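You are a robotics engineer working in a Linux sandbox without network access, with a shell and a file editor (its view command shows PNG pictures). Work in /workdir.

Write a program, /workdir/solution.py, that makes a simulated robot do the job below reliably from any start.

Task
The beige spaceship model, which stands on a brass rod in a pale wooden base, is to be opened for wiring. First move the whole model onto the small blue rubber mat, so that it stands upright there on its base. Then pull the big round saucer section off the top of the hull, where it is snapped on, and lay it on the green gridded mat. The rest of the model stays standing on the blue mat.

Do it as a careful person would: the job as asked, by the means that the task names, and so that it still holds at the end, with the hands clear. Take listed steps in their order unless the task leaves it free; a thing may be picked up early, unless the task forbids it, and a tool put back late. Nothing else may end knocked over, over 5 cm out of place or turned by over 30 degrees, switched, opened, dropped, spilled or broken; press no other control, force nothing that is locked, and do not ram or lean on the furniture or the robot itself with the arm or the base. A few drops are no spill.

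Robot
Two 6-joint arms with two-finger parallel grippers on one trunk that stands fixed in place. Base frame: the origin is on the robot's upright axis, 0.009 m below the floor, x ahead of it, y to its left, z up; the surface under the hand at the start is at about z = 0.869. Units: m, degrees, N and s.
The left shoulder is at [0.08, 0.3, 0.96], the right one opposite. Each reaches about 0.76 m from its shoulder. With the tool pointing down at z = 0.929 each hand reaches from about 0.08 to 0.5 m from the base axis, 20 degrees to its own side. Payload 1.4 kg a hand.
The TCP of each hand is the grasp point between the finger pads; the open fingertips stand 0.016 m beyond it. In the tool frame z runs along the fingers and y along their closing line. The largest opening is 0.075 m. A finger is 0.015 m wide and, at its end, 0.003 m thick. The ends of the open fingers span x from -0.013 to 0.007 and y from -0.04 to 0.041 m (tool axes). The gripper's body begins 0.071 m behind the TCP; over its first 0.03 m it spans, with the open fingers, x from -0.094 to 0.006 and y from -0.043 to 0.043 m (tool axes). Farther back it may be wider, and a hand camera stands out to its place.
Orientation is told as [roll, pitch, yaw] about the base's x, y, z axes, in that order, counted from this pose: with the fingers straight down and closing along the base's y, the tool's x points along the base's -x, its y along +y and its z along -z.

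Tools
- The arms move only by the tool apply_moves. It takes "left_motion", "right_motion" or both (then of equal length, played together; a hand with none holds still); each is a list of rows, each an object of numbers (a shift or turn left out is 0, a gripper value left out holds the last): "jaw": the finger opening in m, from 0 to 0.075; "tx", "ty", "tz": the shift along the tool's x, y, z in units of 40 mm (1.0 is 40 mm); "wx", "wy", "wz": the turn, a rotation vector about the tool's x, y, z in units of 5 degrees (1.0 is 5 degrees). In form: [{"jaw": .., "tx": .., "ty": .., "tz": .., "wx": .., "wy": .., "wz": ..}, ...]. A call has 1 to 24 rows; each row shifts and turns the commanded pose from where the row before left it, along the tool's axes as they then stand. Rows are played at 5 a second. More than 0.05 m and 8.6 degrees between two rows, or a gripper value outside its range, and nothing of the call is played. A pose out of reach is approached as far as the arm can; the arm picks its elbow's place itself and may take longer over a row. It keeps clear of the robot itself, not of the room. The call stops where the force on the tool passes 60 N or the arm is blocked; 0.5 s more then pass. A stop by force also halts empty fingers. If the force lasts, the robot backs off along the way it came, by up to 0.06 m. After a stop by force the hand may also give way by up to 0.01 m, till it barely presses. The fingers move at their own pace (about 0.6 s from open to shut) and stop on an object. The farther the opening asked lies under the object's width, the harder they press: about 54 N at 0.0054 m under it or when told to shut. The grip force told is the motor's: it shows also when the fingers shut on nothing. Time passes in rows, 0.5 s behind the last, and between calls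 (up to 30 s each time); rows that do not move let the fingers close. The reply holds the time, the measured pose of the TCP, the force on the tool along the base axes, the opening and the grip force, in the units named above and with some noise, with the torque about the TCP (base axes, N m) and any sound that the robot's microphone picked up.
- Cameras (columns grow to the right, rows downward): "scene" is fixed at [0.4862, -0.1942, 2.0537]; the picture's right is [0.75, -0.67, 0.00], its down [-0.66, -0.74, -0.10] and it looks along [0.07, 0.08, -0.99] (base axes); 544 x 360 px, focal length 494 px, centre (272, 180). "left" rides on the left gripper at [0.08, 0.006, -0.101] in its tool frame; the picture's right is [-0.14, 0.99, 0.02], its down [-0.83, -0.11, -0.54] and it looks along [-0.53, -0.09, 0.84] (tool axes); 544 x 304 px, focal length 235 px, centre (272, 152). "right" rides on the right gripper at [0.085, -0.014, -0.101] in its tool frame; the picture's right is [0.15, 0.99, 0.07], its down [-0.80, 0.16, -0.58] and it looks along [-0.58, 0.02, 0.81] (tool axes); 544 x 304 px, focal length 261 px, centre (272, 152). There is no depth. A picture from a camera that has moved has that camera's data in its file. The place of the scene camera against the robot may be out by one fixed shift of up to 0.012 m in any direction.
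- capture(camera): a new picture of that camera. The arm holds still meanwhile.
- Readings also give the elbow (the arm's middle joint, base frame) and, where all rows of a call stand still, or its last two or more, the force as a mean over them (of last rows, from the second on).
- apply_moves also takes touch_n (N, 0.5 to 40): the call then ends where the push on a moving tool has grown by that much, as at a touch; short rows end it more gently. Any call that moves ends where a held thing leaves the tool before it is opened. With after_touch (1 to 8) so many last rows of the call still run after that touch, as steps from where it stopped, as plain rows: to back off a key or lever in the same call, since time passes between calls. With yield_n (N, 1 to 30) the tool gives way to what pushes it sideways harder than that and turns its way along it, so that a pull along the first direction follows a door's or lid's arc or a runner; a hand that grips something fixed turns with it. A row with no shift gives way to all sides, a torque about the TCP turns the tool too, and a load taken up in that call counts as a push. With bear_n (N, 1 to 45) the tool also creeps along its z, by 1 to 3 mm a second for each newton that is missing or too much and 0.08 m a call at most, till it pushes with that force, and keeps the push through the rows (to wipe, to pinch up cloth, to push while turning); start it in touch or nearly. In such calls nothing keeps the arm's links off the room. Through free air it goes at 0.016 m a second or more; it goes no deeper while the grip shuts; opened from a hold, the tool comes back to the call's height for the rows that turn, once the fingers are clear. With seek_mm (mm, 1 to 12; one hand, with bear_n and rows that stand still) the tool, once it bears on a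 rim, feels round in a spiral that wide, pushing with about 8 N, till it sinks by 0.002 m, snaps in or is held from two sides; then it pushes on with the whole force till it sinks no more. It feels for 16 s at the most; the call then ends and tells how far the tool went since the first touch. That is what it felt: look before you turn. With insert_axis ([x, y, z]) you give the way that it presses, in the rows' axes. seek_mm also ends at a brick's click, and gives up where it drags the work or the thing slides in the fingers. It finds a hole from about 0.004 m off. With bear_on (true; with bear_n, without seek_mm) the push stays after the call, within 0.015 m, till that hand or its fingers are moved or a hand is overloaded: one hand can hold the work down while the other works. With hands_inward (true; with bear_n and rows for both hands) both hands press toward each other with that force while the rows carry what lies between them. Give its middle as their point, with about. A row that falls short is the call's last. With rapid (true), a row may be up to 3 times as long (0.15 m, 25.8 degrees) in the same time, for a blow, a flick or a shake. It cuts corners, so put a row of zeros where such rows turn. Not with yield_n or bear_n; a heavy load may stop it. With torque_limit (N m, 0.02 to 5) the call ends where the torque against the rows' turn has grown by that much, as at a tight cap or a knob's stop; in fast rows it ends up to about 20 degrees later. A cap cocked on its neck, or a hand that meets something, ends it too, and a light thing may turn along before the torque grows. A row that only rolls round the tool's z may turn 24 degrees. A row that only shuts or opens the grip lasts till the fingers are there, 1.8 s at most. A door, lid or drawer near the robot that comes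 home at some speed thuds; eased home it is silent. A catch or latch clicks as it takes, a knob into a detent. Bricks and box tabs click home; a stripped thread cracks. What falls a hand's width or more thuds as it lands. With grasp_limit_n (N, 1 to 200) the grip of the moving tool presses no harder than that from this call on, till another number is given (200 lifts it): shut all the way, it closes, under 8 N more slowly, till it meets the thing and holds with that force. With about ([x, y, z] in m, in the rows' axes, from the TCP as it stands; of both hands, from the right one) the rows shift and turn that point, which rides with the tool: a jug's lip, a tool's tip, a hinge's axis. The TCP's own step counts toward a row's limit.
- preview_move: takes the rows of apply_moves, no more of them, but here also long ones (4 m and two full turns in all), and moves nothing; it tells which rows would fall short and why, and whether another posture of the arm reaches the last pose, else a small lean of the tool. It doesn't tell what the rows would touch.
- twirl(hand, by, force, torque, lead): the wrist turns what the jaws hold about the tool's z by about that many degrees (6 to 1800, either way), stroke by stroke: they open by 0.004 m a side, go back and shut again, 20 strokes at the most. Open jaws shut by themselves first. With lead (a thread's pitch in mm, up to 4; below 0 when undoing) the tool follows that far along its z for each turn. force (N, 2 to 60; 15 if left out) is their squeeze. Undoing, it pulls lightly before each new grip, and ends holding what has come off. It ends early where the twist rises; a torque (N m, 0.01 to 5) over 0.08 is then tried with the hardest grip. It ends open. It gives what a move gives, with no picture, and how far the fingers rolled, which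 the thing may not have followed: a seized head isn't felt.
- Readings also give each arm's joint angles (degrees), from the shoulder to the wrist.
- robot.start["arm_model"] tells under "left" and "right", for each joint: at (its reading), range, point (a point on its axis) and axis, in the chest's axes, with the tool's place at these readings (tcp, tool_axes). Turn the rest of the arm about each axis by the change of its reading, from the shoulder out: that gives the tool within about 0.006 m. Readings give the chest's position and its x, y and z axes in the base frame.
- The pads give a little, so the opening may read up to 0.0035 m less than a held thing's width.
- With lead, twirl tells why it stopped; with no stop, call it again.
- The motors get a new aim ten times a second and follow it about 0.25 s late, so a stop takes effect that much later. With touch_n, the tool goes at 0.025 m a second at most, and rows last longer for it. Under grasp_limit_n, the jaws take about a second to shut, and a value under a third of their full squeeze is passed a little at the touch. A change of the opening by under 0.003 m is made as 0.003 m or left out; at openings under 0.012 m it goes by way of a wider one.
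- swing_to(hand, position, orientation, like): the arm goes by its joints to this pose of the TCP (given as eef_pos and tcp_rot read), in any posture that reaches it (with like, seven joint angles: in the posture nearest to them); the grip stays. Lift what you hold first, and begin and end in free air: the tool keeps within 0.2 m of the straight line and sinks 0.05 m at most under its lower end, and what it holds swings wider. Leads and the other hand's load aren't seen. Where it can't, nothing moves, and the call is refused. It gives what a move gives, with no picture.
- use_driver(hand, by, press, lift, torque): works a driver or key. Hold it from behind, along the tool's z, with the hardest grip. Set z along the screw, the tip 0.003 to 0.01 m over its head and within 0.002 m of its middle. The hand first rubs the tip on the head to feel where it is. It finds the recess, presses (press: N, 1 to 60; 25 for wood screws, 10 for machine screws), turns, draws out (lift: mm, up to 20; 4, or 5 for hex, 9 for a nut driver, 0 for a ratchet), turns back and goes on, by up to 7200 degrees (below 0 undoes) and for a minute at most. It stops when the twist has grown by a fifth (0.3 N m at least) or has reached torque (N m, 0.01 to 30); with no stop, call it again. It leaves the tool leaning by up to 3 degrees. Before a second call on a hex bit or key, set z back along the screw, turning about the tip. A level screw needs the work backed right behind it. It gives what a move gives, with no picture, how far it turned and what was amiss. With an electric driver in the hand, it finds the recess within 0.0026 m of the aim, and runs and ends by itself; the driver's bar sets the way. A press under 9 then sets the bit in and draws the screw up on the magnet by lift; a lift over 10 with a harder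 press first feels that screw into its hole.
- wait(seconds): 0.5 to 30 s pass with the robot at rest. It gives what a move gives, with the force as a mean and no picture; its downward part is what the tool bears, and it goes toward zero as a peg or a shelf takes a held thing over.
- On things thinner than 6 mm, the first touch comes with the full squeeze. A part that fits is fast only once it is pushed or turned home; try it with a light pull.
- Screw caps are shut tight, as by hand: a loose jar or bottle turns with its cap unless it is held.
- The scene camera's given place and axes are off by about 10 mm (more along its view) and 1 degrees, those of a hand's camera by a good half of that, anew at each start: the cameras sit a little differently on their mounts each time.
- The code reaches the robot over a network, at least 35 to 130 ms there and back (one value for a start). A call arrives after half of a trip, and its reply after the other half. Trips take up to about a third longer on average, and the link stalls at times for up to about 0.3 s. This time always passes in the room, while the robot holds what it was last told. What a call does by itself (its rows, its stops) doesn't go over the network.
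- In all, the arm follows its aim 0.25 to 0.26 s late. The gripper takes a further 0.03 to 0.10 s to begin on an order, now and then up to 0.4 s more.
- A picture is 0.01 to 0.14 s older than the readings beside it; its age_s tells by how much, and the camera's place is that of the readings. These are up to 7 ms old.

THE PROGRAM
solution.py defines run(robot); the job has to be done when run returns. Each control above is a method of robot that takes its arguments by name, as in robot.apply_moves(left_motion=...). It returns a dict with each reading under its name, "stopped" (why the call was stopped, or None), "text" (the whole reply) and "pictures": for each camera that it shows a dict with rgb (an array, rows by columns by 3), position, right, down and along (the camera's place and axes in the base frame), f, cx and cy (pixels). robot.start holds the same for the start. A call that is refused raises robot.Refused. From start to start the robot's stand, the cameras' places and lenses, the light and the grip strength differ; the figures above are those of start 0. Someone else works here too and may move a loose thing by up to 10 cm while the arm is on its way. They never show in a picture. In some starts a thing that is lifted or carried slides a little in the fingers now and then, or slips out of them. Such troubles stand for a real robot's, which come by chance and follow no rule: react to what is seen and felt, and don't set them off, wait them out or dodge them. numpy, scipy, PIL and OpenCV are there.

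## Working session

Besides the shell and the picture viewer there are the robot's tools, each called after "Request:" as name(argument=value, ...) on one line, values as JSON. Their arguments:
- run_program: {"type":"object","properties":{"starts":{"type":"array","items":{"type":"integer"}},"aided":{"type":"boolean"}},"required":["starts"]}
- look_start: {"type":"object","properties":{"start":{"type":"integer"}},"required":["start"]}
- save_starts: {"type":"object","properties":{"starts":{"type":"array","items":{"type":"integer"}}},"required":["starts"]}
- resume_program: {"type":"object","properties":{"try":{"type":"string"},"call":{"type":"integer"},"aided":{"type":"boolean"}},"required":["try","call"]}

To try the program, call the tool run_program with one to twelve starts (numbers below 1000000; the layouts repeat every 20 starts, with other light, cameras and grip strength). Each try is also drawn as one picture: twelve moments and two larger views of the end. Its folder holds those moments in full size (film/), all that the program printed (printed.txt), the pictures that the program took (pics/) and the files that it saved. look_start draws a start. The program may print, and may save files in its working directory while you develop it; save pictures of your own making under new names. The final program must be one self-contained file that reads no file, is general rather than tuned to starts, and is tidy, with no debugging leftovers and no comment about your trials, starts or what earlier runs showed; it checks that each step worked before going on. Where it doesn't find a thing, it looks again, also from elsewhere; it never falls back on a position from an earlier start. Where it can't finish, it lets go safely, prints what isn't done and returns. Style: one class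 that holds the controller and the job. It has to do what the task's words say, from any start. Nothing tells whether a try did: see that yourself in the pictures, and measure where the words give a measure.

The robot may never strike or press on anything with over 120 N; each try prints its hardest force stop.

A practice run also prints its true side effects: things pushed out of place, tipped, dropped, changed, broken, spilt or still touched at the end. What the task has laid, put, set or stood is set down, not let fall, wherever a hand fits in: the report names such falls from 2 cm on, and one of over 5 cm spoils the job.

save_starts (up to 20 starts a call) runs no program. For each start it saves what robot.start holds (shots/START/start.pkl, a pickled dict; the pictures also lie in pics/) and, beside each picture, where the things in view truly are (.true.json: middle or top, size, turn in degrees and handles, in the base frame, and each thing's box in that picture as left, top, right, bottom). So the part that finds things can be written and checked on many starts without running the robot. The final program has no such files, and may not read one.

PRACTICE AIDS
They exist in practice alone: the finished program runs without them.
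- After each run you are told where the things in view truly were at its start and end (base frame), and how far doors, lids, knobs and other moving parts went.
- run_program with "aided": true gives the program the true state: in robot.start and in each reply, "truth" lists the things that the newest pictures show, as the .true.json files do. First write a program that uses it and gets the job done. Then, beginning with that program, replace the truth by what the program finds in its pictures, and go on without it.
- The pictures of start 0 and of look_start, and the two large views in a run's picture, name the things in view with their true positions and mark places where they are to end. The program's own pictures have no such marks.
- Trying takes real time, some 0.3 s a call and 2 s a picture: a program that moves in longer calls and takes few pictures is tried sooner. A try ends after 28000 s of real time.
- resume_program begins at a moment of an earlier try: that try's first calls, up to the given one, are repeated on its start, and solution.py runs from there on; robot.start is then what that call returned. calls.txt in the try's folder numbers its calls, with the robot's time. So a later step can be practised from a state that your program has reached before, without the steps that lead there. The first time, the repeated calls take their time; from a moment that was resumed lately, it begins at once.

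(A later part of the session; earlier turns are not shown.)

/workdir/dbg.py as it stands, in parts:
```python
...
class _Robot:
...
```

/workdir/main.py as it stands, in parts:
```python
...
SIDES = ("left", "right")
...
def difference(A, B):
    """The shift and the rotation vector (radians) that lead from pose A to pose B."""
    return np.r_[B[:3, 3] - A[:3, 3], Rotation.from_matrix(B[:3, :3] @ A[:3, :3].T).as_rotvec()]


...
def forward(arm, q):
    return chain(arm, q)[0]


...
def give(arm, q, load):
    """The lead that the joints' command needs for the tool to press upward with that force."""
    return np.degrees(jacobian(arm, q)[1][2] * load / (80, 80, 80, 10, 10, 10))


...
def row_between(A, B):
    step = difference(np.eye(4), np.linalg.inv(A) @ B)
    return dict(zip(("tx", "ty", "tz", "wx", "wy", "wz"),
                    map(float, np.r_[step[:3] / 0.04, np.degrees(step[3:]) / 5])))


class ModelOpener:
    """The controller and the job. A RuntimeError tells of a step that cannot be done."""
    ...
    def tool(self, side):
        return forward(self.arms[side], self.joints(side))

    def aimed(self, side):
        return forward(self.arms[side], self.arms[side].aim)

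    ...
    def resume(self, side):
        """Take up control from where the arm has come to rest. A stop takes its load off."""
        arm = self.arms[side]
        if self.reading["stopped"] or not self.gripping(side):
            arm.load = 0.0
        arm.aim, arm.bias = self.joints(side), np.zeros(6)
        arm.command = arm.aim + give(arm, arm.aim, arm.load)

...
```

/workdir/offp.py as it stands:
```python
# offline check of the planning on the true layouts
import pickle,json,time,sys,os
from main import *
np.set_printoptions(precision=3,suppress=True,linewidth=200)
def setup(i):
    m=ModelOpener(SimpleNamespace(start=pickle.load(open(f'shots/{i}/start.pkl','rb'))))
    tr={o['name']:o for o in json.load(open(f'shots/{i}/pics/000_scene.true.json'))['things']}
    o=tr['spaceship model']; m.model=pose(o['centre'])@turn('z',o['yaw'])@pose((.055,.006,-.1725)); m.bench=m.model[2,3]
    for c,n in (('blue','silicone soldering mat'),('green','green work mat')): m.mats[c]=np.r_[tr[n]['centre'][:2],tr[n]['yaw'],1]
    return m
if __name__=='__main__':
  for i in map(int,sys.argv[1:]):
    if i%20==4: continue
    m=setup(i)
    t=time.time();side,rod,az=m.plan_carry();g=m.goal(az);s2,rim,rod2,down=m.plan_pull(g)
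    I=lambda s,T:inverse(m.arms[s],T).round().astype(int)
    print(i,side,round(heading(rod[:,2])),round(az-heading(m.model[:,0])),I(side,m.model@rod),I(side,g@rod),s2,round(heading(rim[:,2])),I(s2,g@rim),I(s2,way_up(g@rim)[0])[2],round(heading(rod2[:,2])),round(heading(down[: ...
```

```bash
cd /workdir && sed -n 820,1260p main.py; cat dbg.py
```

```text
        return relative

    def see_model(self, camera, view):
        """Find the standing model in a view: near its last place, else anywhere on the bench."""
        first, share = self.model is None, 0.0
        tilt = 3 if camera != "scene" else 0.8 if first else 0.15
        if not first:
            T, share = fit(view, self.shape, self.model, self.model[:3, 3], (0.012, 0.012, 0.004), (tilt, tilt, 3))
        if share < SEEN + 0.1:
            T, share = search(view, self.shape, self.bench, range(0, 360, 8), max(tilt, 0.5))
        if share < SEEN or support(view, HULL, T)[1] < SEEN - 0.1:
            return False
        self.model = upright(T)
        if first and camera == "scene":
            self.model[2, 3] = self.bench
            self.scene_fix = self.model @ np.linalg.inv(T)
        return True

    def unhidden(self, camera, view, solids):
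        """A view without what the arms and some solids hide in it."""
        cube = box(*[(-1, 1)] * 3)
        return without(view, solids + [ball[:3] + (ball[3] + 0.004) * cube for side in SIDES if side != camera
                                       for ball in balls(self.arms[side], self.joints(side))])

    def see_mat(self, colour, camera, view):
        view = self.unhidden(camera, view, placed(self.shape, self.model) + placed(SAUCER, self.saucer))
        mat = find_mat(view, colour, self.bench + MAT_SIZES[colour][2], self.mats[colour])
        if mat is not None:
            self.mats[colour] = mat
        return mat is not None

    def see_saucer(self, camera, view):
        """Find the saucer once it has been pulled: by itself, or left lying on the hull."""
        seat = self.model @ pose(SEAT)
        if fit(view, SAUCER, seat, seat[:3, 3], 0.005, (2, 2, 8))[1] > SEEN + 0.1:
            self.shape, self.saucer = WHOLE, None
            return True
        view, share = self.unhidden(camera, view, placed(HULL, self.model)), 0.0
        if self.saucer is not None:
            T, share = fit(view, SAUCER, self.saucer, self.saucer[:3, 3], (0.015, 0.015, 0.004), (8, 8, 8))
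        if share < SEEN:
            T, share = search(view, SAUCER, self.bench + LYING_HEIGHT, (0, 11), 8)
        if share >= SEEN:
            self.saucer = T
        return share >= SEEN

    def survey(self, needed):
        """Look for the model, the mats and a loose saucer; for those needed, also from elsewhere."""
        wanted = {"model": self.see_model}
        if self.shape is HULL:
            wanted["saucer"] = self.see_saucer
        wanted["blue mat"] = lambda *seen: self.see_mat("blue", *seen)
        wanted["green mat"] = lambda *seen: self.see_mat("green", *seen)
        for camera, view in self.views():
            wanted = {name: see for name, see in wanted.items() if not see(camera, view) and name in needed}
            if not wanted:
                return
        raise RuntimeError("no camera shows the " + " or the ".join(wanted))

    def look_closely(self, side):
        """Show a hand the whole model from a safe distance: the first readings may be out by centimetres."""
        arm = self.arms[side]
        for aside in (0, 20, -20):
            rod = apply(self.model, rod_at(ROD_HEIGHT))
            outward = rod - arm.points[0]
            distance = max(0.22, np.linalg.norm(outward) - 0.6)
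            if (self.travel(side, inverse(arm, grasp_at(rod, heading(outward) + aside, -distance, 18)))
                    and self.see_model("scene", self.look("scene")) and self.register(side) is not None):
                return
            self.survey(["model"])
        raise RuntimeError(f"the {side} camera does not show the model")

    def model_stays(self):
        before = self.model
        return self.see_model("scene", self.look("scene")) and np.all(apart(before, self.model) < (0.012, 4))

    def standing(self, T):
        return at_height(upright(T), self.bench + MAT_SIZES["blue"][2] / 2)

    def track(self, side, hold):
        """Find the held model, which may have slid in the fingers. Gives the tool's pose in its frame."""
        view, tool = self.look("scene"), self.tool(side)
        guess, sunk = tool @ np.linalg.inv(hold), self.standing(self.aimed(side) @ np.linalg.inv(hold))
        seen, share = likeliest(view, self.shape, [
            fit(view, self.shape, T, tool[:3, 3], (0.005, 0.005, 0.01), swing)[0]
            for T, swing in ((guess, (1.5, 1.5, 4)), (sunk, (3, 3, 7)))])
        slid = np.any(apart(guess, seen) > (0.012, 3))
        self.model = between(guess, seen, 0 if share < SEEN else 1 if slid else 0.5)
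        self.see_mat("blue", "scene", view)
        return np.linalg.inv(self.model) @ tool

    def off_mat(self, colour, point):
        """How far a point is from a mat's middle, along the mat and across it."""
        return np.abs(apply(np.linalg.inv(mat_pose(self.mats[colour], 0)), point)[:2])

    def model_placed(self):
        within = 0.013 if self.shape is WHOLE else 0.021
        return (self.model is not None and self.mats["blue"] is not None
                and np.linalg.norm(self.off_mat("blue", apply(self.model, MIDDLE))) < within)

    def saucer_placed(self):
        return (self.saucer is not None and apart(self.saucer, upright(self.saucer))[1] < 20
                and np.all(self.off_mat("green", self.saucer[:3, 3]) < (0.07, 0.045)))

    # ------------------------------------------------------------ planning

    def posture(self, side, poses, obstacles, others=None):
        """The posture for the first of some tool poses, if all are easy and clear of things; else None."""
        arm, q = self.arms[side], None
        for tool in [*poses, poses[0]]:
            q = inverse(arm, tool, q)
            if not easy(arm, q) or clearance(balls(arm, q), obstacles) < 0.006:
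                return None
            if clearance(balls(arm, q), [], others) < 0.025:
                return None
        return q

    def plan_lay(self, side, model, others=None, middle=(0, 0, RIM_GRIP)):
        """The tool's pose that lays the saucer on the green mat, or None.

        middle is the saucer's, in the tool frame. It is aimed a little beyond the mat's,
        since the saucer follows the finger that is drawn from under it.
        """
        place = np.r_[self.mats["green"][:2], self.bench]
        outward = heading(place - self.arms[side].points[1])
        for offset in sorted(range(-90, 91, 5), key=abs):
            down = grasp_at(place, outward + offset, 0.008, 22, RIM_ROLL[side]) @ pose(np.negative(middle))
            down = at_height(down, self.bench + 0.057)
            poses = [down, backed(down, RIM_CLEAR - middle[2] + 0.02), raised(down, 0.1)]
            if self.posture(side, poses, obstacle(HULL, model), others) is not None:
                return down
        return None

    def plan_pull(self, model, bend=0):
        """The hand that pulls, with its elbow bent that much at least, and the grasps; or None."""
        hull, whole = obstacle(HULL, model), obstacle(WHOLE, model)[1:]
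        pulls = []
        for side in ("right", "left"):
            down = self.plan_lay(side, model)
            for azimuth in () if down is None else (80, 90, 70, 100, 110, 125):
                rim = grasp_at(SEAT, azimuth, -RIM_GRIP, roll=RIM_ROLL[side])
                q = self.posture(side, way_in(model @ rim) + way_up(model @ rim), hull)
                if q is not None and q[2] > bend:
                    pulls.append((side, rim, down, balls(self.arms[side], q)))
        for angle, (side, rim, down, others) in product(ROD_ANGLES, pulls):
            rod = grasp_at(rod_at(ROD_HEIGHT), angle, 0.012)
            if self.posture(OTHER[side], way_in(model @ rod), whole, others) is not None:
                return side, rim, rod, down
        return None

    def goal(self, azimuth):
        """The model's pose on the blue mat."""
        top = np.r_[self.mats["blue"][:2], self.bench + MAT_SIZES["blue"][2]]
        return pose(top) @ turn("z", azimuth) @ pose(-MIDDLE)

    def plan_carry(self):
        """The hand, its grasp on the rod and the model's heading on the mat.

        The base is turned toward the mat's length as far as leaves the saucer within easy reach.
        """
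        now = heading(self.model[:, 0])

        def cost(change):
            return max(abs(wrap(now + change + BASE_TURN - self.mats["blue"][2], 180)), 30) + 0.3 * abs(change)

        def holding(side, rod, model):
            return self.posture(side, way_in(model @ rod), obstacle(self.shape, model)[1:])

        rated = []
        for angle, beyond, side in product(ROD_ANGLES, (0.014, 0.006), SIDES):
            rod = grasp_at(rod_at(ROD_HEIGHT), angle, beyond)
            q = holding(side, rod, self.model)
            if q is not None:
                rated.append((abs(angle - ROD_ANGLES[0]) + 3 * max(0, 42 - q[2]) - 1800 * beyond, side, rod))
        grasps = [(side, rod) for _, side, rod in sorted(rated, key=lambda item: item[0])]
        changes = sorted(range(-90, 91, 10), key=cost)
        for bend, change in [*product([50], changes[:4]), *product([40, 0], changes)]:
            goal = self.goal(now + change)
            grasp = next((grasp for grasp in grasps if holding(*grasp, goal) is not None), None)
            if grasp and (self.shape is HULL or self.plan_pull(goal, bend)):
                return *grasp, now + change
        raise RuntimeError("no hand can carry the model to the blue mat")

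    # ------------------------------------------------------------ the steps

    def approach(self, side, grasp, opening):
        """Bring the fingers round a place on the model, led by the hand's own camera."""
        target = self.model @ grasp
        if not self.travel(side, inverse(self.arms[side], backed(target, STANDOFF))):
            return False
        for distance in (STANDOFF, 0.05, 0, 0, 0, None):
            relative = self.register(side) if self.held or self.model_stays() else None
            if relative is None:
                break
            target, miss = self.model @ grasp, np.abs(apply(np.linalg.inv(relative), grasp[:3, 3]))
            if np.all(miss < np.array([0.006, 0.0025, 0.005]) * (2 if distance is None else 1)):
                return True
            if distance == STANDOFF:
                self.set_jaw(side, opening)
            if distance is None or not self.move(side, backed(target, distance), 0.012):
                break
            self.settle(side, 0.004 if distance else 0.002)
        self.move(side, backed(target, STANDOFF), 0.015)
        self.set_jaw(side, OPEN)
        return False

    def take(self, side, grasp, what):
        """Grasp the rod or the saucer's rim, and check by the opening that it is held."""
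        if not self.approach(side, grasp, AJAR if what == "rod" else OPEN):
            return False
        self.held[side] = what
        self.set_jaw(side, 0.0, ROD_GRIP if what == "rod" else SAUCER_GRIP)
        if self.gripping(side):
            return True
        self.let_go(side, grasp)
        return False

    def let_go(self, side, grasp):
        """Take the strain off a hand, open it and draw it back the way it came to its grasp."""
        if self.arms[side].load:
            self.bear(side, 0.0)
        start = self.model @ grasp if self.gripping(side) else self.aimed(side)
        self.set_jaw(side, AJAR if self.held.pop(side) == "rod" else OPEN, SAUCER_GRIP)
        self.move(side, start, 0.008)
        self.settle(side, 0.005)
        self.move(side, backed(start, STANDOFF), 0.015)
        self.set_jaw(side, OPEN)

    def lift(self, side):
        """Take over the model's weight, whatever it is, till it leaves the bench."""
        height = self.tool(side)[2, 3]
        for load in np.arange(5.0, 17.0):
            if not self.bear(side, load) or not self.gripping(side):
                return False
            if self.tool(side)[2, 3] > height + 0.01:
                return (self.move(side, raised(self.aimed(side), CARRY_HEIGHT - 0.006), 0.006, load - 1.5)
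                        and self.settle(side, 0.005))
        return False

    def carry(self, side, azimuth):
        """Carry the model low over the bench, leg by leg, watching it and the mat. Gives the last hold."""
        first = hold = np.linalg.inv(self.model) @ self.tool(side)
        going = self.lift(side)
        if going:
            self.arms[side].bias[1] -= 1.0  # the shoulder's friction turns round as the arm draws in
        for _ in range(20):
            hold = self.track(side, hold)
            if not (going and self.gripping(side) and np.all(apart(first, hold) < (0.024, 12))):
                break
            now, goal = upright(self.aimed(side) @ np.linalg.inv(hold)), self.goal(azimuth)
            left = apart(at_height(now, goal[2, 3]), goal)
            if np.all(left < (0.004, 3)):
                self.model = goal
                self.move(side, goal @ hold, 0.004)
                self.settle(side, 0.006)
                break
            leg = at_height(between(now, goal, 1 / np.ceil(max(left / (0.05, 15)))), self.bench + CARRY_HEIGHT)
            going = self.move(side, leg @ hold, 0.012) and self.settle(side, 0.005)
        return hold

    def set_down(self, side, hold):
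        """Let the bench take the model's weight, and right the model where it has come to lean."""
        for _ in range(3):
            if self.gripping(side):
                self.move(side, self.standing(self.model) @ hold, 0.004, 0.0)
                hold = self.track(side, hold)
            if apart(self.model, upright(self.model))[1] < 3:
                break
        self.model = self.standing(self.model)

    def move_model(self):
        side, rod, azimuth = self.plan_carry()
        self.park(OTHER[side], [between(self.model, self.goal(azimuth), share) for share in (0.5, 1)])
        if self.take(side, rod, "rod"):
            self.set_down(side, self.carry(side, azimuth))
            self.let_go(side, rod)

    def pull(self, side):
        """Pull upward ever harder, with the other hand pressing down, till the saucer comes off."""
        holder, start = OTHER[side], self.aimed(side)
        height, post = self.tool(side)[2, 3], self.tool(holder)
        for force, hand in product(np.arange(4.0, MOST_PULL + 1, 1.5), (holder, side)):
            self.bear(hand, force if hand == side else -force - 2)
            drift = np.abs(difference(post, self.tool(holder))[:3])
            firm = self.gripping(side) and self.gripping(holder) and np.all(drift < (0.015, 0.015, 0.035))
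            if re.search("heard:.*pop", self.reading["text"]) or (firm and self.tool(side)[2, 3] > height + 0.04):
                self.shape = HULL
            if self.shape is HULL or not firm:
                break
        off = self.shape is HULL and self.gripping(side)
        if off:
            sprung = self.tool(side)[2, 3] > height + 0.06
            for target in way_up(start)[int(sprung):]:
                self.insist(side, target, 0.02, SAUCER_WEIGHT)
                self.settle(side, 0.012)
        elif self.gripping(side):
            self.bear(side, 0.0)
        else:
            self.resume(side)
        self.bear(holder, 0.0)
        return off

    def bring(self, side, down):
        """Take the held saucer across, high above the bench, and then down to just over its place."""
        start = self.aimed(side)
        swing = turn("z", heading(down[:, 2]) - heading(start[:, 2])) @ pose(axes=start[:3, :3])
        high = at_height(pose(down[:3, 3]) @ swing, min(start[2, 3], down[2, 3] + 0.33))
        for target in (high, raised(down, 0.06)):
            self.insist(side, target, 0.018)

    def lay(self, side, hold, down):
        """Centre the held saucer over the green mat and lower it till the mat bears it."""
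        other = self.arms[OTHER[side]]
        self.bring(side, down)
        for _ in range(3):
            self.settle(side, 0.005)
            if not self.gripping(side):
                break
            view, tool = self.look("scene"), self.tool(side)
            guess = tool @ np.linalg.inv(hold)
            seen, share = fit(without(view, placed(HULL, self.model)), SAUCER, guess, tool[:3, 3], 0.009, (5, 5, 10))
            self.saucer = seen if share > SEEN else guess
            hold = np.linalg.inv(self.saucer) @ tool
            self.see_mat("green", "scene", view)
            fresh = self.plan_lay(side, self.model, balls(other, other.aim), np.linalg.inv(hold)[:3, 3])
            if fresh is None or apart(down, fresh)[0] < 0.012:
                break
            down = fresh
            self.insist(side, raised(down, 0.06), 0.012)
        self.insist(side, down, 0.006, 0.0)
        self.saucer = pose(np.r_[(self.tool(side) @ np.linalg.inv(hold))[:2, 3], self.bench + LYING_HEIGHT])

    def leave_saucer(self, side):
        """Open the fingers and draw them off the lying saucer, to the side if need be; only then rise."""
        self.held.pop(side)
        for opening in (0.04, 0.055, OPEN):
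            self.set_jaw(side, opening, SAUCER_GRIP)
        arm, start = self.arms[side], self.aimed(side)
        for swing in (0, 10, -10, 20, -20, 30, -30):
            end = turn("z", swing) @ start
            end[:2, 3] = self.saucer[:2, 3]
            if inverse(arm, backed(end, RIM_CLEAR), arm.aim) is not None:
                self.move(side, backed(end, RIM_CLEAR), 0.012)
                self.see_saucer("scene", self.look("scene"))
                if self.saucer is None or np.linalg.norm((self.tool(side) - self.saucer)[:2, 3]) > RIM_CLEAR - 0.024:
                    break
        self.move(side, raised(self.aimed(side), 0.08))

    def open_model(self):
        plan = self.plan_pull(self.model)
        if plan is None:
            self.move_model()
            return
        side, rim, rod, down = plan
        if not self.travel(side, inverse(self.arms[side], backed(self.model @ rim, STANDOFF))):
            self.park(side)
        if not self.take(OTHER[side], rod, "rod"):
            return
        if self.take(side, rim, "saucer"):
            hold = np.linalg.inv(self.model @ pose(SEAT)) @ self.tool(side)
            if self.pull(side):
                self.lay(side, hold, down)
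                self.leave_saucer(side)
            else:
                self.let_go(side, rim)
        self.let_go(OTHER[side], rod)
        self.park_both()

    def get_ready(self):
        for side in SIDES:
            self.move(side, raised(self.aimed(side), 0.08), 0.04)
            self.park(side)
            self.calibrate(side)

    def work(self):
        self.get_ready()
        self.survey(["model"])
        far, near = sorted(SIDES, key=lambda side: -np.linalg.norm(self.model[:3, 3] - self.arms[side].points[0]))
        self.look_closely(far)
        self.park(far)
        self.look_closely(near)
        for _ in range(12):
            self.survey(["model", "saucer", "blue mat", "green mat"])
            if not self.model_placed():
                self.move_model()
            elif self.shape is WHOLE:
                self.open_model()
            else:
                break

    def run(self):
        try:
            self.work()
        except (RuntimeError, self.robot.Refused) as trouble:
            print("Stopped:", trouble)
        self.park_both()
        undone = [what for what, done in (("the model is not seen standing on the blue mat", self.model_placed()),
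                                          ("the saucer is still on the hull", self.shape is HULL),
                                          ("the saucer is not seen lying on the green mat", self.saucer_placed()))
                  if not done]
        print("Not done: " + "; ".join(undone) if undone else "Done.")


def run(robot):
    ModelOpener(robot).run()


# ================= development logging =================
np.set_printoptions(precision=3, suppress=True, linewidth=220)
_S = SimpleNamespace(depth=0, me=None, truth=None, n=0, pic=0)
def _f(v):
    if isinstance(v, np.ndarray) and v.shape == (4, 4):
        e = Rotation.from_matrix(v[:3, :3]).as_euler("xyz", degrees=True)
        if abs(v[2, 2]) > 0.8: return f"T{v[:3,3]}{e.round(1)}"
        return f"H{v[:3,3]}az{heading(v[:,2]):.0f} dip{-np.degrees(np.arcsin(v[2,2])):.1f}"
    if isinstance(v, SimpleNamespace): return "ns"
    if isinstance(v, (tuple, list)): return "(" + ",".join(map(_f, v[:6])) + ")"
    if isinstance(v, (float, np.floating)): return f"{v:.3f}"
    if isinstance(v, np.ndarray) and v.ndim > 1: return f"arr{v.shape}"
    if isinstance(v, np.ndarray) and v.shape == (6,): return str(v.round())
    return str(v)
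def _p(*a):
    with open("log.txt", "a") as f: print(f"[{_S.n:3d}]" + " " * _S.depth, *a, file=f)
def _wrap(name, quiet=False):
    orig = getattr(ModelOpener, name)
    def w(self, *a, **k):
        _S.me = self
        if not quiet: _p(name, *map(_f, a))
        _S.depth += 1
        try: r = orig(self, *a, **k)
        finally: _S.depth -= 1
        extra = ""
        if name in ("see_model", "register", "track"): extra = f"{_f(self.model)} bench {self.bench:.4f} {_err(self.model)}"
        if name == "register": A = self.arms[a[0]]; extra += f" dq{(A.nominal.at - A.at).round(1)} sh{((A.points - A.nominal.points)[0] * 1000).round()}"
        if name == "see_mat": extra = _f(self.mats[a[0]])
        if name == "see_saucer": extra = _f(self.saucer)
        if name in ("move", "bear", "settle", "set_jaw", "travel"):
            s = a[0]; d = difference(self.aimed(s), self.tool(s))
            extra = f"err{(d[:3]*1000).round()}{np.degrees(d[3:]).round(1)} F{np.array(self.reading[s+'_ft_force'])} w{self.reading[s+'_grip_width']} g{self.reading[s+'_grasp_force']}"
        _p(name if quiet else "=" + name, *(map(_f, a) if quiet else ()), "->", _f(r), extra)
        return r
    setattr(ModelOpener, name, w)
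def _err(T):
    o = (_S.truth or {}).get("spaceship model")
    if o is None or T is None: return ""
    return f"vs true {((apply(T, (-.055, -.006, .1725)) - o['centre']) * 1000).round()} yaw {o.get('yaw')} tilt {o.get('tilt')} foot {o.get('foot_top_z')}"
for _n in "park calibrate survey look_closely approach take let_go lift carry move_model pull lay open_model leave_saucer set_down".split():
    if hasattr(ModelOpener, _n): _wrap(_n)
for _n in "move bear settle set_jaw travel see_model see_mat see_saucer register plan_carry track resume".split(): _wrap(_n, True)
_fit0, _search0 = fit, search
def _draw(view, shape, T):
    im = cv2.resize((view.rgb[..., ::-1] * 255).astype(np.uint8), None, fx=2, fy=2, interpolation=cv2.INTER_CUBIC)
    e = outline(view, shape, T, 3)
    if len(e.points):
        for p, b in zip(e.pixels, match(view, e, 1)[1]):
            cv2.circle(im, tuple(((p + 0.5) * 2).astype(int).tolist()), 1, (0, 255, 0) if b > 0.5 else (0, 0, 255), -1)
    _S.pic += 1
    cv2.imwrite(f"fit_{_S.n:03d}_{_S.pic:02d}.jpg", im)
def fit(view, shape, guess, *a):
    T, s = _fit0(view, shape, guess, *a)
    if not getattr(_S, "mute", False):
        d = difference(pose(a[0]), T @ np.linalg.inv(guess) @ pose(a[0]))
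        _p("fit", _f(T), f"share {s:.2f} moved{(d[:3]*1000).round()}{np.degrees(d[3:]).round(1)}", _err(T) if (shape is WHOLE or shape is HULL) and len(view.rgb) == 360 else "")
        _draw(view, shape, T)
    return T, s
def search(view, shape, *a):
    _S.mute = True
    T, s = _search0(view, shape, *a)
    _S.mute = False
    _p("search", _f(T), f"share {s:.2f}")
    if T is not None: _draw(view, shape, T)
    return T, s
class _Robot:
    def __init__(self, robot): self.r = robot; self.start = robot.start; self.Refused = robot.Refused
    def __getattr__(self, name):
        def call(**k):
            r = getattr(self.r, name)(**k); _S.n += 1
            t = r.get("truth")
            with open("raw.txt", "a") as f: print(f"#### {_S.n} {name}", {a: ([{x: round(y, 3) for x, y in row.items()} for row in b] if isinstance(b, list) and isinstance(b[0], dict) else b) for a, b in k.items()}, "\n" + r["text"][:1500], file=f)
            if t:
                t = t["things"] if isinstance(t, dict) and "things" in t else t
                for o in t:
                    old = (_S.truth or {}).get(o["name"])
                    if old and "centre" in o and "centre" in old and np.linalg.norm(np.subtract(o["centre"], old["centre"])) > 0.008 and not any(w in o["name"] for w in ("tape", "wire", "deflector")):
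                        _p("TRUTH moved", o["name"], old["centre"], o["centre"], "yaw", o.get("yaw"), "tilt", o.get("tilt"), o.get("foot_top_z"))
                _S.truth = {**(_S.truth or {}), **{o["name"]: o for o in t}}
            notes = [l for l in r["text"].split("\n") if any(w in l for w in ("heard", "reach", "left the", "slip"))]
            if r.get("stopped") or notes: _p("!!", r.get("stopped"), notes)
            return r
        return call
def run(robot):
    m = ModelOpener(_Robot(robot)); m.run()
    print("time", m.reading["time"])
import warnings; warnings.simplefilter("ignore")
```

```bash
cd /workdir && ls runs | tail -12 && grep -n "" runs/021_start41/log.txt | awk -F: '$0 ~ /pull/' | head; sed -n '/ pull right/,/=pull/p' runs/021_start41/log.txt | cut -c1-200 | head -70; cat lag.py
```

```text
020_start36
020_start38
020_start39
020_start40
021_start32
021_start41
021_start42
021_start43
021_start45
021_start46
021_start47
021_start48
230:[104]  pull right
286:[137]  =pull -> False 
477:[224]  pull right
533:[257]  =pull -> False 
722:[345]  pull right
749:[368]  =pull -> True 
[104]  pull right
[105]   bear left -6.000 -> True err[-1. -1. -3.][-1.1  0.2  0.3] F[0.9 0.8 6.9] w0.0094 g49.8
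[106]   bear right 4.000 -> True err[ 1. -1.  2.][ 0.3 -0.   0. ] F[-2.9 -3.9 -2.8] w0.0297 g24.5
[107]   bear left -7.500 -> True err[-1. -1. -4.][-1.2  0.2  0.2] F[1.7 0.  8.5] w0.0094 g49.8
[108]   bear right 5.500 -> True err[ 2. -1.  3.][ 0.4 -0.1 -0.1] F[-2.5 -2.6 -2.4] w0.0297 g24.3
[109]   bear left -9.000 -> True err[-1. -0. -5.][-1.1  0.3  0.3] F[ 0.8 -0.5 10.1] w0.0094 g49.8
[110]   bear right 7.000 -> True err[ 1. -1.  4.][ 0.6 -0.2 -0.1] F[1.7 2.5 0. ] w0.0297 g23.8
[111]   bear left -10.500 -> True err[-2. -1. -6.][-1.2  0.7  0.3] F[ 2.3 -0.2  9.7] w0.0094 g49.6
[112]   bear right 8.500 -> True err[ 1. -1.  5.][ 0.6 -0.3 -0.1] F[-2.4 -3.  -6.4] w0.0297 g24.6
[113]   bear left -12.000 -> True err[-2. -0. -7.][-1.2  0.8  0.3] F[ 2.8 -0.4 11.5] w0.0094 g50.0
[114]   bear right 10.000 -> True err[ 1. -1.  6.][ 0.7 -0.4 -0.1] F[ 0.4 -1.1 -5. ] w0.0297 g24.4
[115]   bear left -13.500 -> True err[-2. -1. -7.][-1.2  0.9  0.2] F[ 3.7  0.7 11.2] w0.0094 g50.5
[116]   bear right 11.500 -> True err[ 1. -1.  7.][ 0.8 -0.5 -0.1] F[ 1.   2.9 -4.8] w0.0297 g23.9
[117]   bear left -15.000 -> True err[-3. -1. -9.][-1.2  1.1  0.2] F[ 2.1  0.1 14.6] w0.0094 g49.8
[118]   bear right 13.000 -> True err[ 0. -1.  8.][ 1.  -0.6 -0.2] F[ 5.9  4.9 -3. ] w0.0297 g24.3
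[119]   bear left -16.500 -> True err[ -3.  -0. -12.][-1.3  1.6  0.4] F[ 2.   0.2 13.8] w0.0094 g49.6
[120]   bear right 14.500 -> True err[ 1. -2.  9.][ 1.  -0.8 -0.2] F[ -2.8  -4.2 -11. ] w0.0297 g24.5
[121]   bear left -18.000 -> True err[ -3.  -1. -15.][-1.3  2.5  0.3] F[ 3.2 -0.2 14.2] w0.0094 g50.1
[122]   bear right 16.000 -> True err[ 0. -2. 10.][ 1.3 -1.  -0.2] F[ 5.   4.4 -6.2] w0.0297 g24.4
[123]   bear left -19.500 -> True err[ -4.  -1. -17.][-1.5  2.6  0.5] F[ 4.   0.6 17.1] w0.0094 g50.1
[124]    !! stopped in row 4 (right hand): the arm was blocked; the commanded pose is now the measured one []
[124]    resume left -> None 
[124]    resume right -> None 
[124]   bear right 17.500 -> False err[0. 0. 0.][0. 0. 0.] F[-6.6 -8.6 -2.5] w0.0295 g23.8
[126]    !! stopped in row 8 (left hand): the arm was blocked; the commanded pose is now the measured one []
[126]    resume left -> None 
[126]    resume right -> None 
[126]   bear left -21.000 -> False err[0. 0. 0.][0. 0. 0.] F[-3.9  0.2  2.1] w0.0095 g49.8
[127]    TRUTH moved spaceship model [0.476, 0.351, 1.037] [0.48, 0.345, 1.05] yaw -56.0 tilt 4 [0.865, 1.234]
[127]    TRUTH moved saucer section [0.576, 0.215, 1.229] [0.57, 0.219, 1.253] yaw -56.0 tilt 4 [1.214, 1.292]
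[128]    TRUTH moved spaceship model [0.48, 0.345, 1.05] [0.481, 0.339, 1.042] yaw -59.0 tilt 4 [0.855, 1.228]
[128]    TRUTH moved saucer section [0.57, 0.219, 1.253] [0.57, 0.213, 1.245] yaw -59.0 tilt 4 [1.204, 1.286]
[128]    !! stopped in row 5 (right hand): the arm was blocked; the commanded pose is now the measured one []
[128]    resume left -> None 
[128]    resume right -> None 
[128]   bear right 19.000 -> False err[0. 0. 0.][0. 0. 0.] F[-6.1 -7.2 -6.7] w0.0291 g20.8
[130]   bear left -22.500 -> True err[ -1.   1. -22.][0.1 3.9 0.2] F[ 0.7 -1.3 19.2] w0.0092 g50.1
[131]    !! stopped in row 24 (right hand): the arm was blocked; the commanded pose is now the measured one []
[131]    resume left -> None 
[131]    resume right -> None 
[131]   bear right 20.500 -> False err[0. 0. 0.][0. 0. 0.] F[ -7.7 -10.7  -6.5] w0.0284 g22.0
[133]    !! stopped in row 10 (left hand): the arm was blocked; the commanded pose is now the measured one []
[133]    resume left -> None 
[133]    resume right -> None 
[133]   bear left -24.000 -> False err[0. 0. 0.][0. 0. 0.] F[-6.9  0.4  1.7] w0.0094 g49.7
[134]    TRUTH moved spaceship model [0.478, 0.339, 1.036] [0.483, 0.331, 1.046] yaw -57.0 tilt 7 [0.855, 1.238]
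[134]    TRUTH moved saucer section [0.569, 0.21, 1.237] [0.566, 0.213, 1.257] yaw -57.0 tilt 7 [1.213, 1.301]
[135]    TRUTH moved spaceship model [0.483, 0.331, 1.046] [0.485, 0.324, 1.055] yaw -60.0 tilt 8 [0.861, 1.25]
[135]    TRUTH moved saucer section [0.566, 0.213, 1.257] [0.561, 0.205, 1.269] yaw -60.0 tilt 8 [1.222, 1.315]
[135]    !! stopped in row 9 (right hand): the arm was blocked; the commanded pose is now the measured one []
[135]    resume left -> None 
[135]    resume right -> None 
[135]   bear right 22.000 -> False err[0. 0. 0.][0. 0. 0.] F[-6.7 -8.1 -8.8] w0.0279 g19.6
[136]    TRUTH moved saucer section [0.561, 0.205, 1.269] [0.564, 0.208, 1.261] yaw -60.0 tilt 7 [1.216, 1.306]
[136]   bear right 0.000 -> True err[ 3.  3. -7.][ 0.1  0.6 -0. ] F[-1.9 -2.2 -0.7] w0.0274 g23.9
[137]   bear left 0.000 -> True err[-1.  3. -7.][0.  1.6 0.6] F[ 0.2 -0.4 -0.8] w0.0092 g49.4
[137]  =pull -> False 
[224]  pull right
[225]   bear left -6.000 -> True err[-1. -2. -3.][-1.3  0.3 -0.1] F[ 4.2 -0.6  6.4] w0.0092 g50.2
[226]   bear right 4.000 -> True err[ 1. -0.  3.][ 0.3 -0.1  0. ] F[-0.8 -0.1 -2.4] w0.029 g23.8
[227]   bear left -7.500 -> True err[-1. -1. -4.][-1.3  0.5 -0.1] F[ 4.5 -0.4  5.6] w0.0092 g49.2
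[228]   bear right 5.500 -> True err[ 1. -1.  4.][ 0.3 -0.3 -0.1] F[3.3 4.9 0.2] w0.029 g23.8
[229]   bear left -9.000 -> True err[-1. -2. -6.][-1.3  0.8 -0.2] F[0.5 0.3 7.2] w0.0092 g50.3
[230]   bear right 7.000 -> True err[ 1. -1.  5.][ 0.4 -0.2 -0.1] F[-3.3 -3.6 -7.9] w0.029 g23.6
[231]   bear left -10.500 -> True err[-1. -1. -7.][-1.3  1.1 -0.1] F[ 3.  -0.4  7.8] w0.0092 g50.1
[232]   bear right 8.500 -> True err[ 0. -1.  6.][ 0.5 -0.3 -0. ] F[ 0.1  0.1 -6.8] w0.029 g23.3
[233]   bear left -12.000 -> True err[-1. -1. -8.][-1.4  1.1 -0.2] F[ 3.3 -0.2 10.4] w0.0092 g49.7
[234]   bear right 10.000 -> True err[ 0. -1.  7.][ 0.6 -0.5 -0.1] F[ 1.7  0.8 -6.3] w0.029 g23.1
[235]   bear left -13.500 -> True err[-1. -0. -8.][-1.4  1.2 -0.2] F[ 3.2  0.1 10.8] w0.0092 g49.8
[236]   bear right 11.500 -> True err[ 2. -2.  8.][ 0.7 -0.6 -0.2] F[-3.  -2.1 -9.3] w0.0288 g22.7
import re,ast,sys
from offp import *
m=setup(1)
t=open('runs/021_start41/raw.txt').read().split('#### ')[1:]
def rd(b,s):
    g=lambda k:np.array(ast.literal_eval(re.search(k+r': ?(\[.*?\])',b)[1]))
    ax=Rotation.from_euler('xyz',g(s+'_tcp_rot'),degrees=True).as_matrix()
    return pose(g(s+'_eef_pos'),ax@np.diag([-1.,1,-1])),g(s+'_joint angles')[JOINTS]
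for first,last in ((104,136),(224,256)):
  cmd={s:rd(t[first-1],s)[0] for s in SIDES}
  for b in t[first:last]:
    h=b.split('\n')[0];k=ast.literal_eval(h[h.index('{'):]);s='left' if 'left_motion' in k else 'right'
    st=re.search(r'stopped in row (\d+)',b)
    rows=k[s+'_motion'];n=len(rows)
    for r in rows[:int(st[1]) if st else None]:
        cmd[s]=cmd[s]@pose([r.get(a,0)*.04 for a in('tx','ty','tz')],Rotation.from_rotvec(np.radians([r.get(a,0)*5 for a in('wx','wy','wz')])).as_matrix())
    T,q=rd(b,s);qc=inverse(m.arms[s].nominal,cmd[s],q)
    if int(h.split()[0])>first+14: print(h.split()[0],s,n,st and st[1],apart(T,cmd[s]),(qc-q).round(1),re.search(r'time: (\S+)',b)[1])
    if st: cmd={s:rd(b,s)[0] for s in SIDES}
```

```bash
cd /workdir && sed -i 's/(qc-q).round(1),/q.round(1),(qc-q).round(1),/' lag.py && python3 lag.py; sed -n '722,750p' runs/021_start41/log.txt | cut -c1-160; grep -A22 '^#### 124 ' runs/021_start41/raw.txt | cut -c1-700
```

```text
119 left 4 None [ 0.161 31.19 ] [  1.7  -8.5 140.4 -44.1  98.2   0.9] [ 0.6  4.8  4.6 21.7 -0.  -0.1] 165.3
120 right 4 None [ 0.206 32.278] [ 49.8  37.1  50.3  -1.  114.6  90.6] [  0.1  -6.4  -4.8 -19.2  -0.3   3.7] 166.7
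121 left 4 None [ 0.173 33.343] [  1.8  -8.2 140.2 -43.3  98.3   1. ] [ 0.5  5.   5.3 23.  -0.1 -0.2] 168.2
122 right 4 None [ 0.226 35.466] [ 49.8  37.1  50.4  -1.3 114.7  90.5] [  0.1  -7.1  -5.4 -21.   -0.4   4.2] 169.6
123 left 4 None [ 0.186 36.244] [  1.9  -8.2 140.4 -43.4  98.5   1.2] [ 0.4  5.4  5.6 25.1 -0.4 -0.4] 171.0
124 right 4 4 [ 0.255 42.218] [ 49.9  36.4  50.4   2.4 114.4  90. ] [ -0.   -7.1  -6.  -26.8  -0.1   5.1] 173.1
125 left 24 None [ 0.159 29.509] [  1.9  -8.3 140.4 -44.3  98.2   1.4] [ 0.   5.1  5.6 18.7  0.1 -0.2] 178.5
126 left 8 8 [ 0.217 42.629] [  1.7  -7.6 141.  -49.2  97.9   1. ] [ 0.2  5.9  6.5 30.2  0.4  0.1] 181.0
127 right 24 None [ 0.21  32.601] [ 50.   35.4  50.3  -2.  114.   89. ] [ -0.1  -6.6  -5.8 -17.4   0.3   5.7] 186.4
128 right 5 5 [ 0.26  42.958] [ 50.2  34.6  51.    1.7 113.8  87.8] [ -0.3  -7.   -7.4 -24.9   0.5   7.6] 188.6
129 left 24 None [ 0.162 30.85 ] [  2.1  -7.9 139.8 -46.3  97.    4.8] [ 0.2  4.6  5.2 21.   0.1 -0.4] 194.0
130 left 10 None [ 0.214 41.629] [  2.2  -7.2 140.  -45.6  97.2   4.8] [ 0.1  5.9  7.  28.8 -0.  -0.6] 196.6
131 right 24 24 [ 0.245 38.391] [ 50.   31.8  57.4  -1.8 113.9  87.3] [  0.1  -4.8 -11.7 -19.8  -0.2   4.6] 202.5
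132 left 24 None [ 0.163 29.86 ] [  2.6  -7.4 140.2 -46.3  96.5   3.9] [-0.2  5.4  5.9 18.6 -0.2 -0.5] 208.0
133 left 12 10 [ 0.24  47.061] [  2.9  -7.3 141.3 -50.9  97.5   3.1] [-0.5  7.3  7.  32.7 -1.2  0.2] 210.5
134 right 24 None [ 0.213 33.058] [ 49.9  31.7  56.4  -5.9 113.7  86. ] [ -0.   -7.   -5.5 -17.9   0.    5.7] 216.0
135 right 9 9 [ 0.286 47.946] [ 50.3  29.9  56.9  -3.6 113.4  84. ] [ -0.4  -7.7  -7.9 -27.9   0.3   9. ] 218.9
136 right 2 None [0.009 0.64 ] [ 50.2  30.9  56.6  -3.6 113.4  84.5] [ 0.  -1.1  0.4  0.1 -0.1 -0.6] 219.9
239 left 4 None [ 0.161 31.041] [  1.8  -8.5 139.7 -43.1  98.    1.1] [ 0.3  5.2  4.6 21.2  0.1 -0.4] 370.5
240 right 4 None [ 0.205 32.018] [ 49.3  36.1  52.4  -2.6 113.8  90.3] [  0.1  -7.1  -3.8 -19.4  -0.1   3.7] 371.9
241 left 4 None [ 0.172 33.382] [  1.8  -8.1 139.7 -42.8  98.    1.2] [ 0.3  5.2  5.1 22.9  0.  -0.5] 373.4
242 right 4 None [ 0.226 35.021] [ 49.3  36.   52.8  -3.4 113.7  90.2] [  0.1  -7.7  -4.7 -20.7   0.1   4.2] 374.8
243 left 4 None [ 0.186 36.192] [  1.6  -8.2 139.8 -42.6  98.    1.2] [ 0.5  5.8  5.5 24.7  0.  -0.5] 376.2
244 right 4 4 [ 0.255 41.795] [ 49.6  35.1  53.    0.5 113.4  89.9] [ -0.2  -7.6  -5.2 -26.8   0.4   4.8] 378.1
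245 left 24 None [ 0.16 29.37] [  1.5  -8.3 139.7 -43.3  97.1   1.4] [ 0.3  5.2  5.9 18.3  0.7 -0.2] 383.6
246 left 8 8 [ 0.218 42.459] [  1.6  -7.7 140.2 -48.   97.1   1. ] [ 0.2  6.1  7.  29.4  0.7  0.2] 386.0
247 right 24 None [ 0.209 32.36 ] [ 49.9  34.5  52.4  -3.9 113.   88.8] [ -0.2  -6.8  -5.4 -17.5   0.4   5.8] 391.6
248 right 5 5 [ 0.258 42.565] [ 49.8  33.8  52.7  -0.4 112.8  87.4] [ -0.1  -7.4  -6.6 -24.8   0.6   7.9] 393.7
249 left 24 None [ 0.16  30.356] [  2.   -8.  139.2 -45.1  96.4   5. ] [ 0.1  4.6  5.2 20.5 -0.  -0.5] 399.2
250 left 10 None [ 0.214 41.221] [  1.9  -7.5 139.5 -44.3  96.1   5. ] [ 0.3  6.   6.9 28.2  0.3 -0.6] 401.8
251 right 24 24 [ 0.248 38.607] [ 49.5  31.1  59.   -3.4 112.6  86.9] [  0.3  -4.8 -11.9 -19.9   0.    4.6] 407.9
252 left 24 None [ 0.164 29.877] [  2.2  -7.8 139.5 -44.6  95.5   4.3] [-0.1  5.4  6.1 18.4 -0.3 -0.7] 413.5
253 left 12 10 [ 0.242 47.319] [  2.4  -7.4 140.4 -49.4  96.1   3.5] [-0.3  7.1  7.4 32.7 -0.9 -0. ] 416.0
254 right 24 None [ 0.212 33.012] [ 49.6  30.8  58.   -7.4 112.2  85.2] [ -0.1  -6.5  -6.  -17.8   0.2   6. ] 421.5
255 right 9 9 [ 0.283 47.7  ] [ 49.9  28.3  59.7  -5.5 111.9  83.3] [ -0.4  -6.5  -9.6 -27.4   0.5   9.2] 424.9
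256 right 2 None [0.013 0.917] [ 49.8  30.3  57.9  -4.8 112.   83.8] [ 0.1 -2.1  1.9 -0.7 -0.2 -0.4] 425.9
[345]  pull right
[346]   bear left -6.000 -> True err[-1. -0. -4.][-1.1  0.3 -0. ] F[-3.3 -0.3  7. ] w0.0091 g50.1
[347]   bear right 4.000 -> True err[1. 1. 3.][ 0.8 -0.2  0.1] F[ 0.5  1.4 -2.4] w0.0302 g23.7
[348]   bear left -7.500 -> True err[-1. -0. -4.][-1.2  0.5 -0.1] F[-5.1  0.2  7. ] w0.0091 g50.0
[349]   bear right 5.500 -> True err[2. 0. 4.][ 0.8 -0.3  0.1] F[-6.9 -7.2 -9.9] w0.0302 g23.9
[350]   bear left -9.000 -> True err[-2. -0. -6.][-1.3  0.7 -0. ] F[-3.5  0.   8.9] w0.0091 g50.2
[351]   bear right 7.000 -> True err[ 2. -0.  5.][ 0.9 -0.3  0.1] F[ 2.8  3.  -4.3] w0.0302 g23.4
[352]   bear left -10.500 -> True err[-2. -2. -7.][-1.3  1.  -0.2] F[-1.3  0.  10.6] w0.0091 g50.0
[353]   bear right 8.500 -> True err[ 1. -1.  6.][ 1.  -0.4  0. ] F[-0.4 -0.3 -7.9] w0.0302 g23.9
[354]   bear left -12.000 -> True err[-2. -0. -8.][-1.3  1.1 -0.1] F[-2.7 -1.1 12.7] w0.0091 g49.9
[355]   bear right 10.000 -> True err[ 2. -1.  7.][ 1.1 -0.6  0. ] F[ 0.7  2.  -6.8] w0.0302 g23.8
[356]   bear left -13.500 -> True err[-2. -1. -9.][-1.4  1.2 -0.1] F[-4.  -1.3 13.7] w0.0091 g49.7
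[357]   bear right 11.500 -> True err[ 1. -0.  7.][ 1.3 -0.6  0. ] F[ 4.9  4.9 -3. ] w0.0302 g23.1
[358]   bear left -15.000 -> True err[ -1.  -1. -12.][-1.4  1.8 -0.2] F[-2.3  0.  12.2] w0.0091 g50.4
[359]   bear right 13.000 -> True err[ 2. -2.  9.][ 1.3 -0.7  0. ] F[ 3.2  5.3 -7.9] w0.0302 g23.2
[360]   bear left -16.500 -> True err[ -1.  -1. -13.][-1.4  2.1 -0.2] F[-0.2 -0.2 13.3] w0.0091 g50.1
[361]   bear right 14.500 -> True err[ 2. -2. 10.][ 1.5 -1.   0. ] F[ 5.5  6.7 -6.9] w0.0302 g23.6
[362]   bear left -18.000 -> True err[ -2.  -1. -17.][-1.5  2.6 -0.1] F[-2.7  0.3 15.6] w0.0091 g50.0
[363]   bear right 16.000 -> True err[ 1. -1. 11.][ 1.7 -1.1  0. ] F[  2.5   3.1 -11.9] w0.0302 g23.2
[364]    TRUTH moved saucer section [0.574, 0.21, 1.229] [0.509, 0.132, 1.47] yaw -53.0 tilt 35 [1.36, 1.579]
[364]    !! None ['heard: pop']
[364]   bear left -19.500 -> True err[ -2.  -1. -19.][-1.4  3.2 -0.1] F[-2.9 -0.6 18. ] w0.0091 g49.9
[365]    TRUTH moved saucer section [0.509, 0.132, 1.47] [0.467, 0.168, 1.271] yaw -57.0 tilt 1 [1.237, 1.305]
[365]   move right H[0.405 0.143 1.286]az23 dip0.0 0.020 1.000 -> True err[  5.   7. -10.][-0.4  0.9  0.6] F[3.3 5.4 1.2] w0.0302 g23.8
[366]    TRUTH moved saucer section [0.467, 0.168, 1.271] [0.463, 0.163, 1.277] yaw -58.0 tilt 1 [1.242, 1.311]
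[366]   settle right 0.012 -> True err[ 2.  1. -5.][-0.6  0.4  0.3] F[2.3 2.4 1.2] w0.0302 g23.9
[368]   bear left 0.000 -> True err[-0. -2. -1.][-1.2 -0.1 -0.2] F[1.6 1.5 0.2] w0.0091 g49.3
[368]  =pull -> True 
[368]  lay right H[-0.011 -0.062  0.001]az80 dip0.1 H[ 0.43  -0.089  0.918]az43 dip22.0
#### 124 apply_moves {'right_motion': [{'tx': 0.013, 'ty': 0.189, 'tz': -0.006, 'wx': -0.201, 'wy': 0.018, 'wz': 0.117}, {'tx': 0.014, 'ty': 0.189, 'tz': -0.005, 'wx': -0.201, 'wy': 0.018, 'wz': 0.117}, {'tx': 0.015, 'ty': 0.189, 'tz': -0.005, 'wx': -0.201, 'wy': 0.018, 'wz': 0.117}, {'tx': 0.0}]} 
time: 173.1
left_eef_pos: [0.5062, 0.3081, 1.0787]
left_tcp_rot: [-159.3, -84.3, 165.6]
left_ft_force: [-1.0, -0.8, 0.1]
left_torque: [0.04, -0.39, 0.1]
left_grip_width: 0.0094
left_grasp_force: 49.7
left_joint angles: [1.9, -8.0, 0.0, 140.6, -48.0, 98.3, 1.3]
left_elbow: [0.0431, 0.3, 1.221]
right_eef_pos: [0.5084, 0.1872, 1.2497]
right_tcp_rot: [90.7, 0.4, -64.5]
right_ft_force: [-6.6, -8.6, -2.5]
right_torque: [-0.1, 0.3, 0.07]
right_grip_width: 0.0295
right_grasp_force: 23.8
right_joint angles: [49.9, 36.4, 0.0, 50.4, 2.4, 114.4, 90.0]
right_elbow: [0.1739, -0.165, 1.1728]
right joints allow a turn about the tool's z of: [20.0, -50.0]
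chest position: [-0.0001, -0.0001, 0.9601]
chest axes: [[1.0, -0.0001, 0.0], [0.0001, 1.0, 0.0], [0.0, 0.0, 1.0]]
stops so far: 1
stopped in row 4 (right hand): the arm was blocked; the commanded pose is now the measured one
```

```bash
cd /workdir && for d in runs/01[4-9]_* runs/02[01]_*; do echo -n "$(basename $d): "; grep -A1 "heard: pop" $d/log.txt | grep bear | awk '{print $3,$4,$2}' | tr '\n' ';'; grep -c "was blocked" $d/log.txt; done | column -c 200
```

```text
bash: column: command not found
```

```bash
cd /workdir && for d in runs/01[4-9]_* runs/02[01]_*; do echo -n "$(basename $d): "; grep -A1 "heard: pop" $d/log.txt | grep bear | sed 's/.*bear \([a-z]*\) \([-0-9.]*\).*/\1 \2/' | tr '\n' ';'; echo -n " blk$(grep -c 'was blocked' $d/log.txt) | "; done
```

```text
014_start0:  blk | 014_start9:  blk | 015_start1: right 7.000; blk0 | 015_start10: right 16.000; blk0 | 015_start2: right 16.000; blk0 | 015_start3: right 16.000; blk0 | 015_start5: left -18.000; blk0 | 015_start6: right 14.500; blk0 | 015_start7: left -18.000; blk0 | 015_start8: right 17.500; blk0 | 016_start1: right 11.500; blk1 | 016_start11: right 16.000; blk0 | 017_start1: right 10.000; blk0 | 017_start12: right 7.000; blk0 | 017_start13: right 16.000; blk0 | 017_start14: right 16.000; blk0 | 017_start15: right 16.000; blk0 | 017_start16: left -19.500; blk0 | 017_start17: left -15.000; blk0 | 017_start5: left -13.500; blk0 | 018_start18: right 16.000; blk0 | 018_start19: right 17.500; blk0 | 018_start20: left -16.500; blk0 | 018_start21: left -18.000; blk0 | 018_start22: right 4.000; blk0 | 018_start23: left -13.500; blk0 | 018_start25: right 13.000; blk0 | 018_start26: right 17.500; blk0 | 018_start35: left -16.500; blk0 | 018_start37: left -10.500; blk0 | 019_start25: left -15.000; blk0 | 019_start26: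 right 16.000; blk0 | 019_start27: right 8.500; blk0 | 019_start28: left -15.000; blk0 | 019_start29: left -12.000; blk0 | 019_start30: right 16.000; blk0 | 019_start31: left -15.000; blk0 | 019_start35: left -18.000; blk0 | 020_start28: right 13.000; blk0 | 020_start32: right 5.500; blk0 | 020_start33: left -19.500; blk0 | 020_start34: left -15.000; blk0 | 020_start36: left -16.500; blk0 | 020_start38: left -9.000; blk0 | 020_start39: left -10.500; blk0 | 020_start40: right 10.000; blk0 | 021_start32: right 4.000; blk0 | 021_start41: left -19.500; blk12 | 021_start42: right 4.000; blk0 | 021_start43: right 11.500; blk0 | 021_start45: right 4.000; blk0 | 021_start46: left -18.000; blk0 | 021_start47: right 16.000; blk0 | 021_start48: left -16.500; blk0 | grep: runs/014_start0/log.txt: No such file or directory
grep: runs/014_start0/log.txt: No such file or directory
grep: runs/014_start9/log.txt: No such file or directory
grep: runs/014_start9/log.txt: No such file or directory
```

```bash
cd /workdir && ls shots | tr '\n' ' '; cat offp.py | head -40
```

```text
0 1 10 11 12 13 14 15 16 17 18 19 2 20 21 22 23 25 26 27 28 29 3 30 31 32 33 34 35 36 37 38 39 40 5 6 7 8 9 # offline check of the planning on the true layouts
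import pickle,json,time,sys,os
from main import *
np.set_printoptions(precision=3,suppress=True,linewidth=200)
def setup(i):
    m=ModelOpener(SimpleNamespace(start=pickle.load(open(f'shots/{i}/start.pkl','rb'))))
    tr={o['name']:o for o in json.load(open(f'shots/{i}/pics/000_scene.true.json'))['things']}
    o=tr['spaceship model']; m.model=pose(o['centre'])@turn('z',o['yaw'])@pose((.055,.006,-.1725)); m.bench=m.model[2,3]
    for c,n in (('blue','silicone soldering mat'),('green','green work mat')): m.mats[c]=np.r_[tr[n]['centre'][:2],tr[n]['yaw'],1]
    return m
if __name__=='__main__':
  for i in map(int,sys.argv[1:]):
    if i%20==4: continue
    m=setup(i)
    t=time.time();side,rod,az=m.plan_carry();g=m.goal(az);s2,rim,rod2,down=m.plan_pull(g)
    I=lambda s,T:inverse(m.arms[s],T).round().astype(int)
    print(i,side,round(heading(rod[:,2])),round(az-heading(m.model[:,0])),I(side,m.model@rod),I(side,g@rod),s2,round(heading(rim[:,2])),I(s2,g@rim),I(s2,way_up(g@rim)[0])[2],round(heading(rod2[:,2])),round(heading(down[:,2])),I(s2,down),I(s2,backed(down,.085)),'%.1fs'%(time.time()-t))
```

Request:
save_starts(starts=[41])

```text
shots/41: start.pkl, pics/000_scene.true.json, pics/000_right.true.json, pics/000_left.true.json
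```

```bash
cd /workdir && cat > mkt.py <<'E'
# build a resume test: mkt.py START tailfile
import pickle,sys
s=pickle.load(open(f'shots/{sys.argv[1]}/start.pkl','rb'))
pre='''
AM=%r
def boot(robot):
    r=_Robot(robot); r.start=dict(robot.start); r.start.setdefault("arm_model",AM)
    m=ModelOpener(r)
    for s in SIDES: m.resume(s)
    m.held={"left":"rod","right":"saucer"}
    return m
def show(m,tag):
    R=m.reading
    print(tag,R["time"],*[(s[0],(difference(m.aimed(s),m.tool(s))*[1000,1000,1000,57,57,57]).round().astype(int).tolist(),R[s+"_ft_force"]) for s in SIDES],R["right_torque"],R["right_grip_width"],R["stopped"],re.findall("heard.*",R["text"]))
    return "pop" in R["text"] or R["stopped"]
'''%(s['arm_model'],)
open('solution.py','w').write(open('main.py').read()+open('dbg.py').read()+pre+open(sys.argv[2]).read())
E
cat > t1.py <<'E'
def both(m,loads):
    rows={s:[] for s in SIDES}
    for pair in loads:
        for s,load in zip(SIDES,pair):
            arm=m.arms[s]; c=arm.aim+arm.bias+give(arm,arm.aim,load)
            rows[s].append(row_between(forward(arm.nominal,arm.command),forward(arm.nominal,c))); arm.command,arm.load=c,load
    m.reading=m.robot.apply_moves(left_motion=rows["left"],right_motion=rows["right"])
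def run(robot):
    m=boot(robot)
    both(m,[(-f-2,f) for f in np.linspace(0.5,12,20)]); show(m,12)
    for peak in (14,16,18,20,22):
        fs=np.r_[np.linspace(12,peak,7)[1:],peak,peak,np.linspace(peak,12,7)[1:]]
        both(m,[(-min(f+2,19),f) for f in fs])
        if show(m,peak): break
E
python3 mkt.py 41 t1.py
```

```text
(no output)
```

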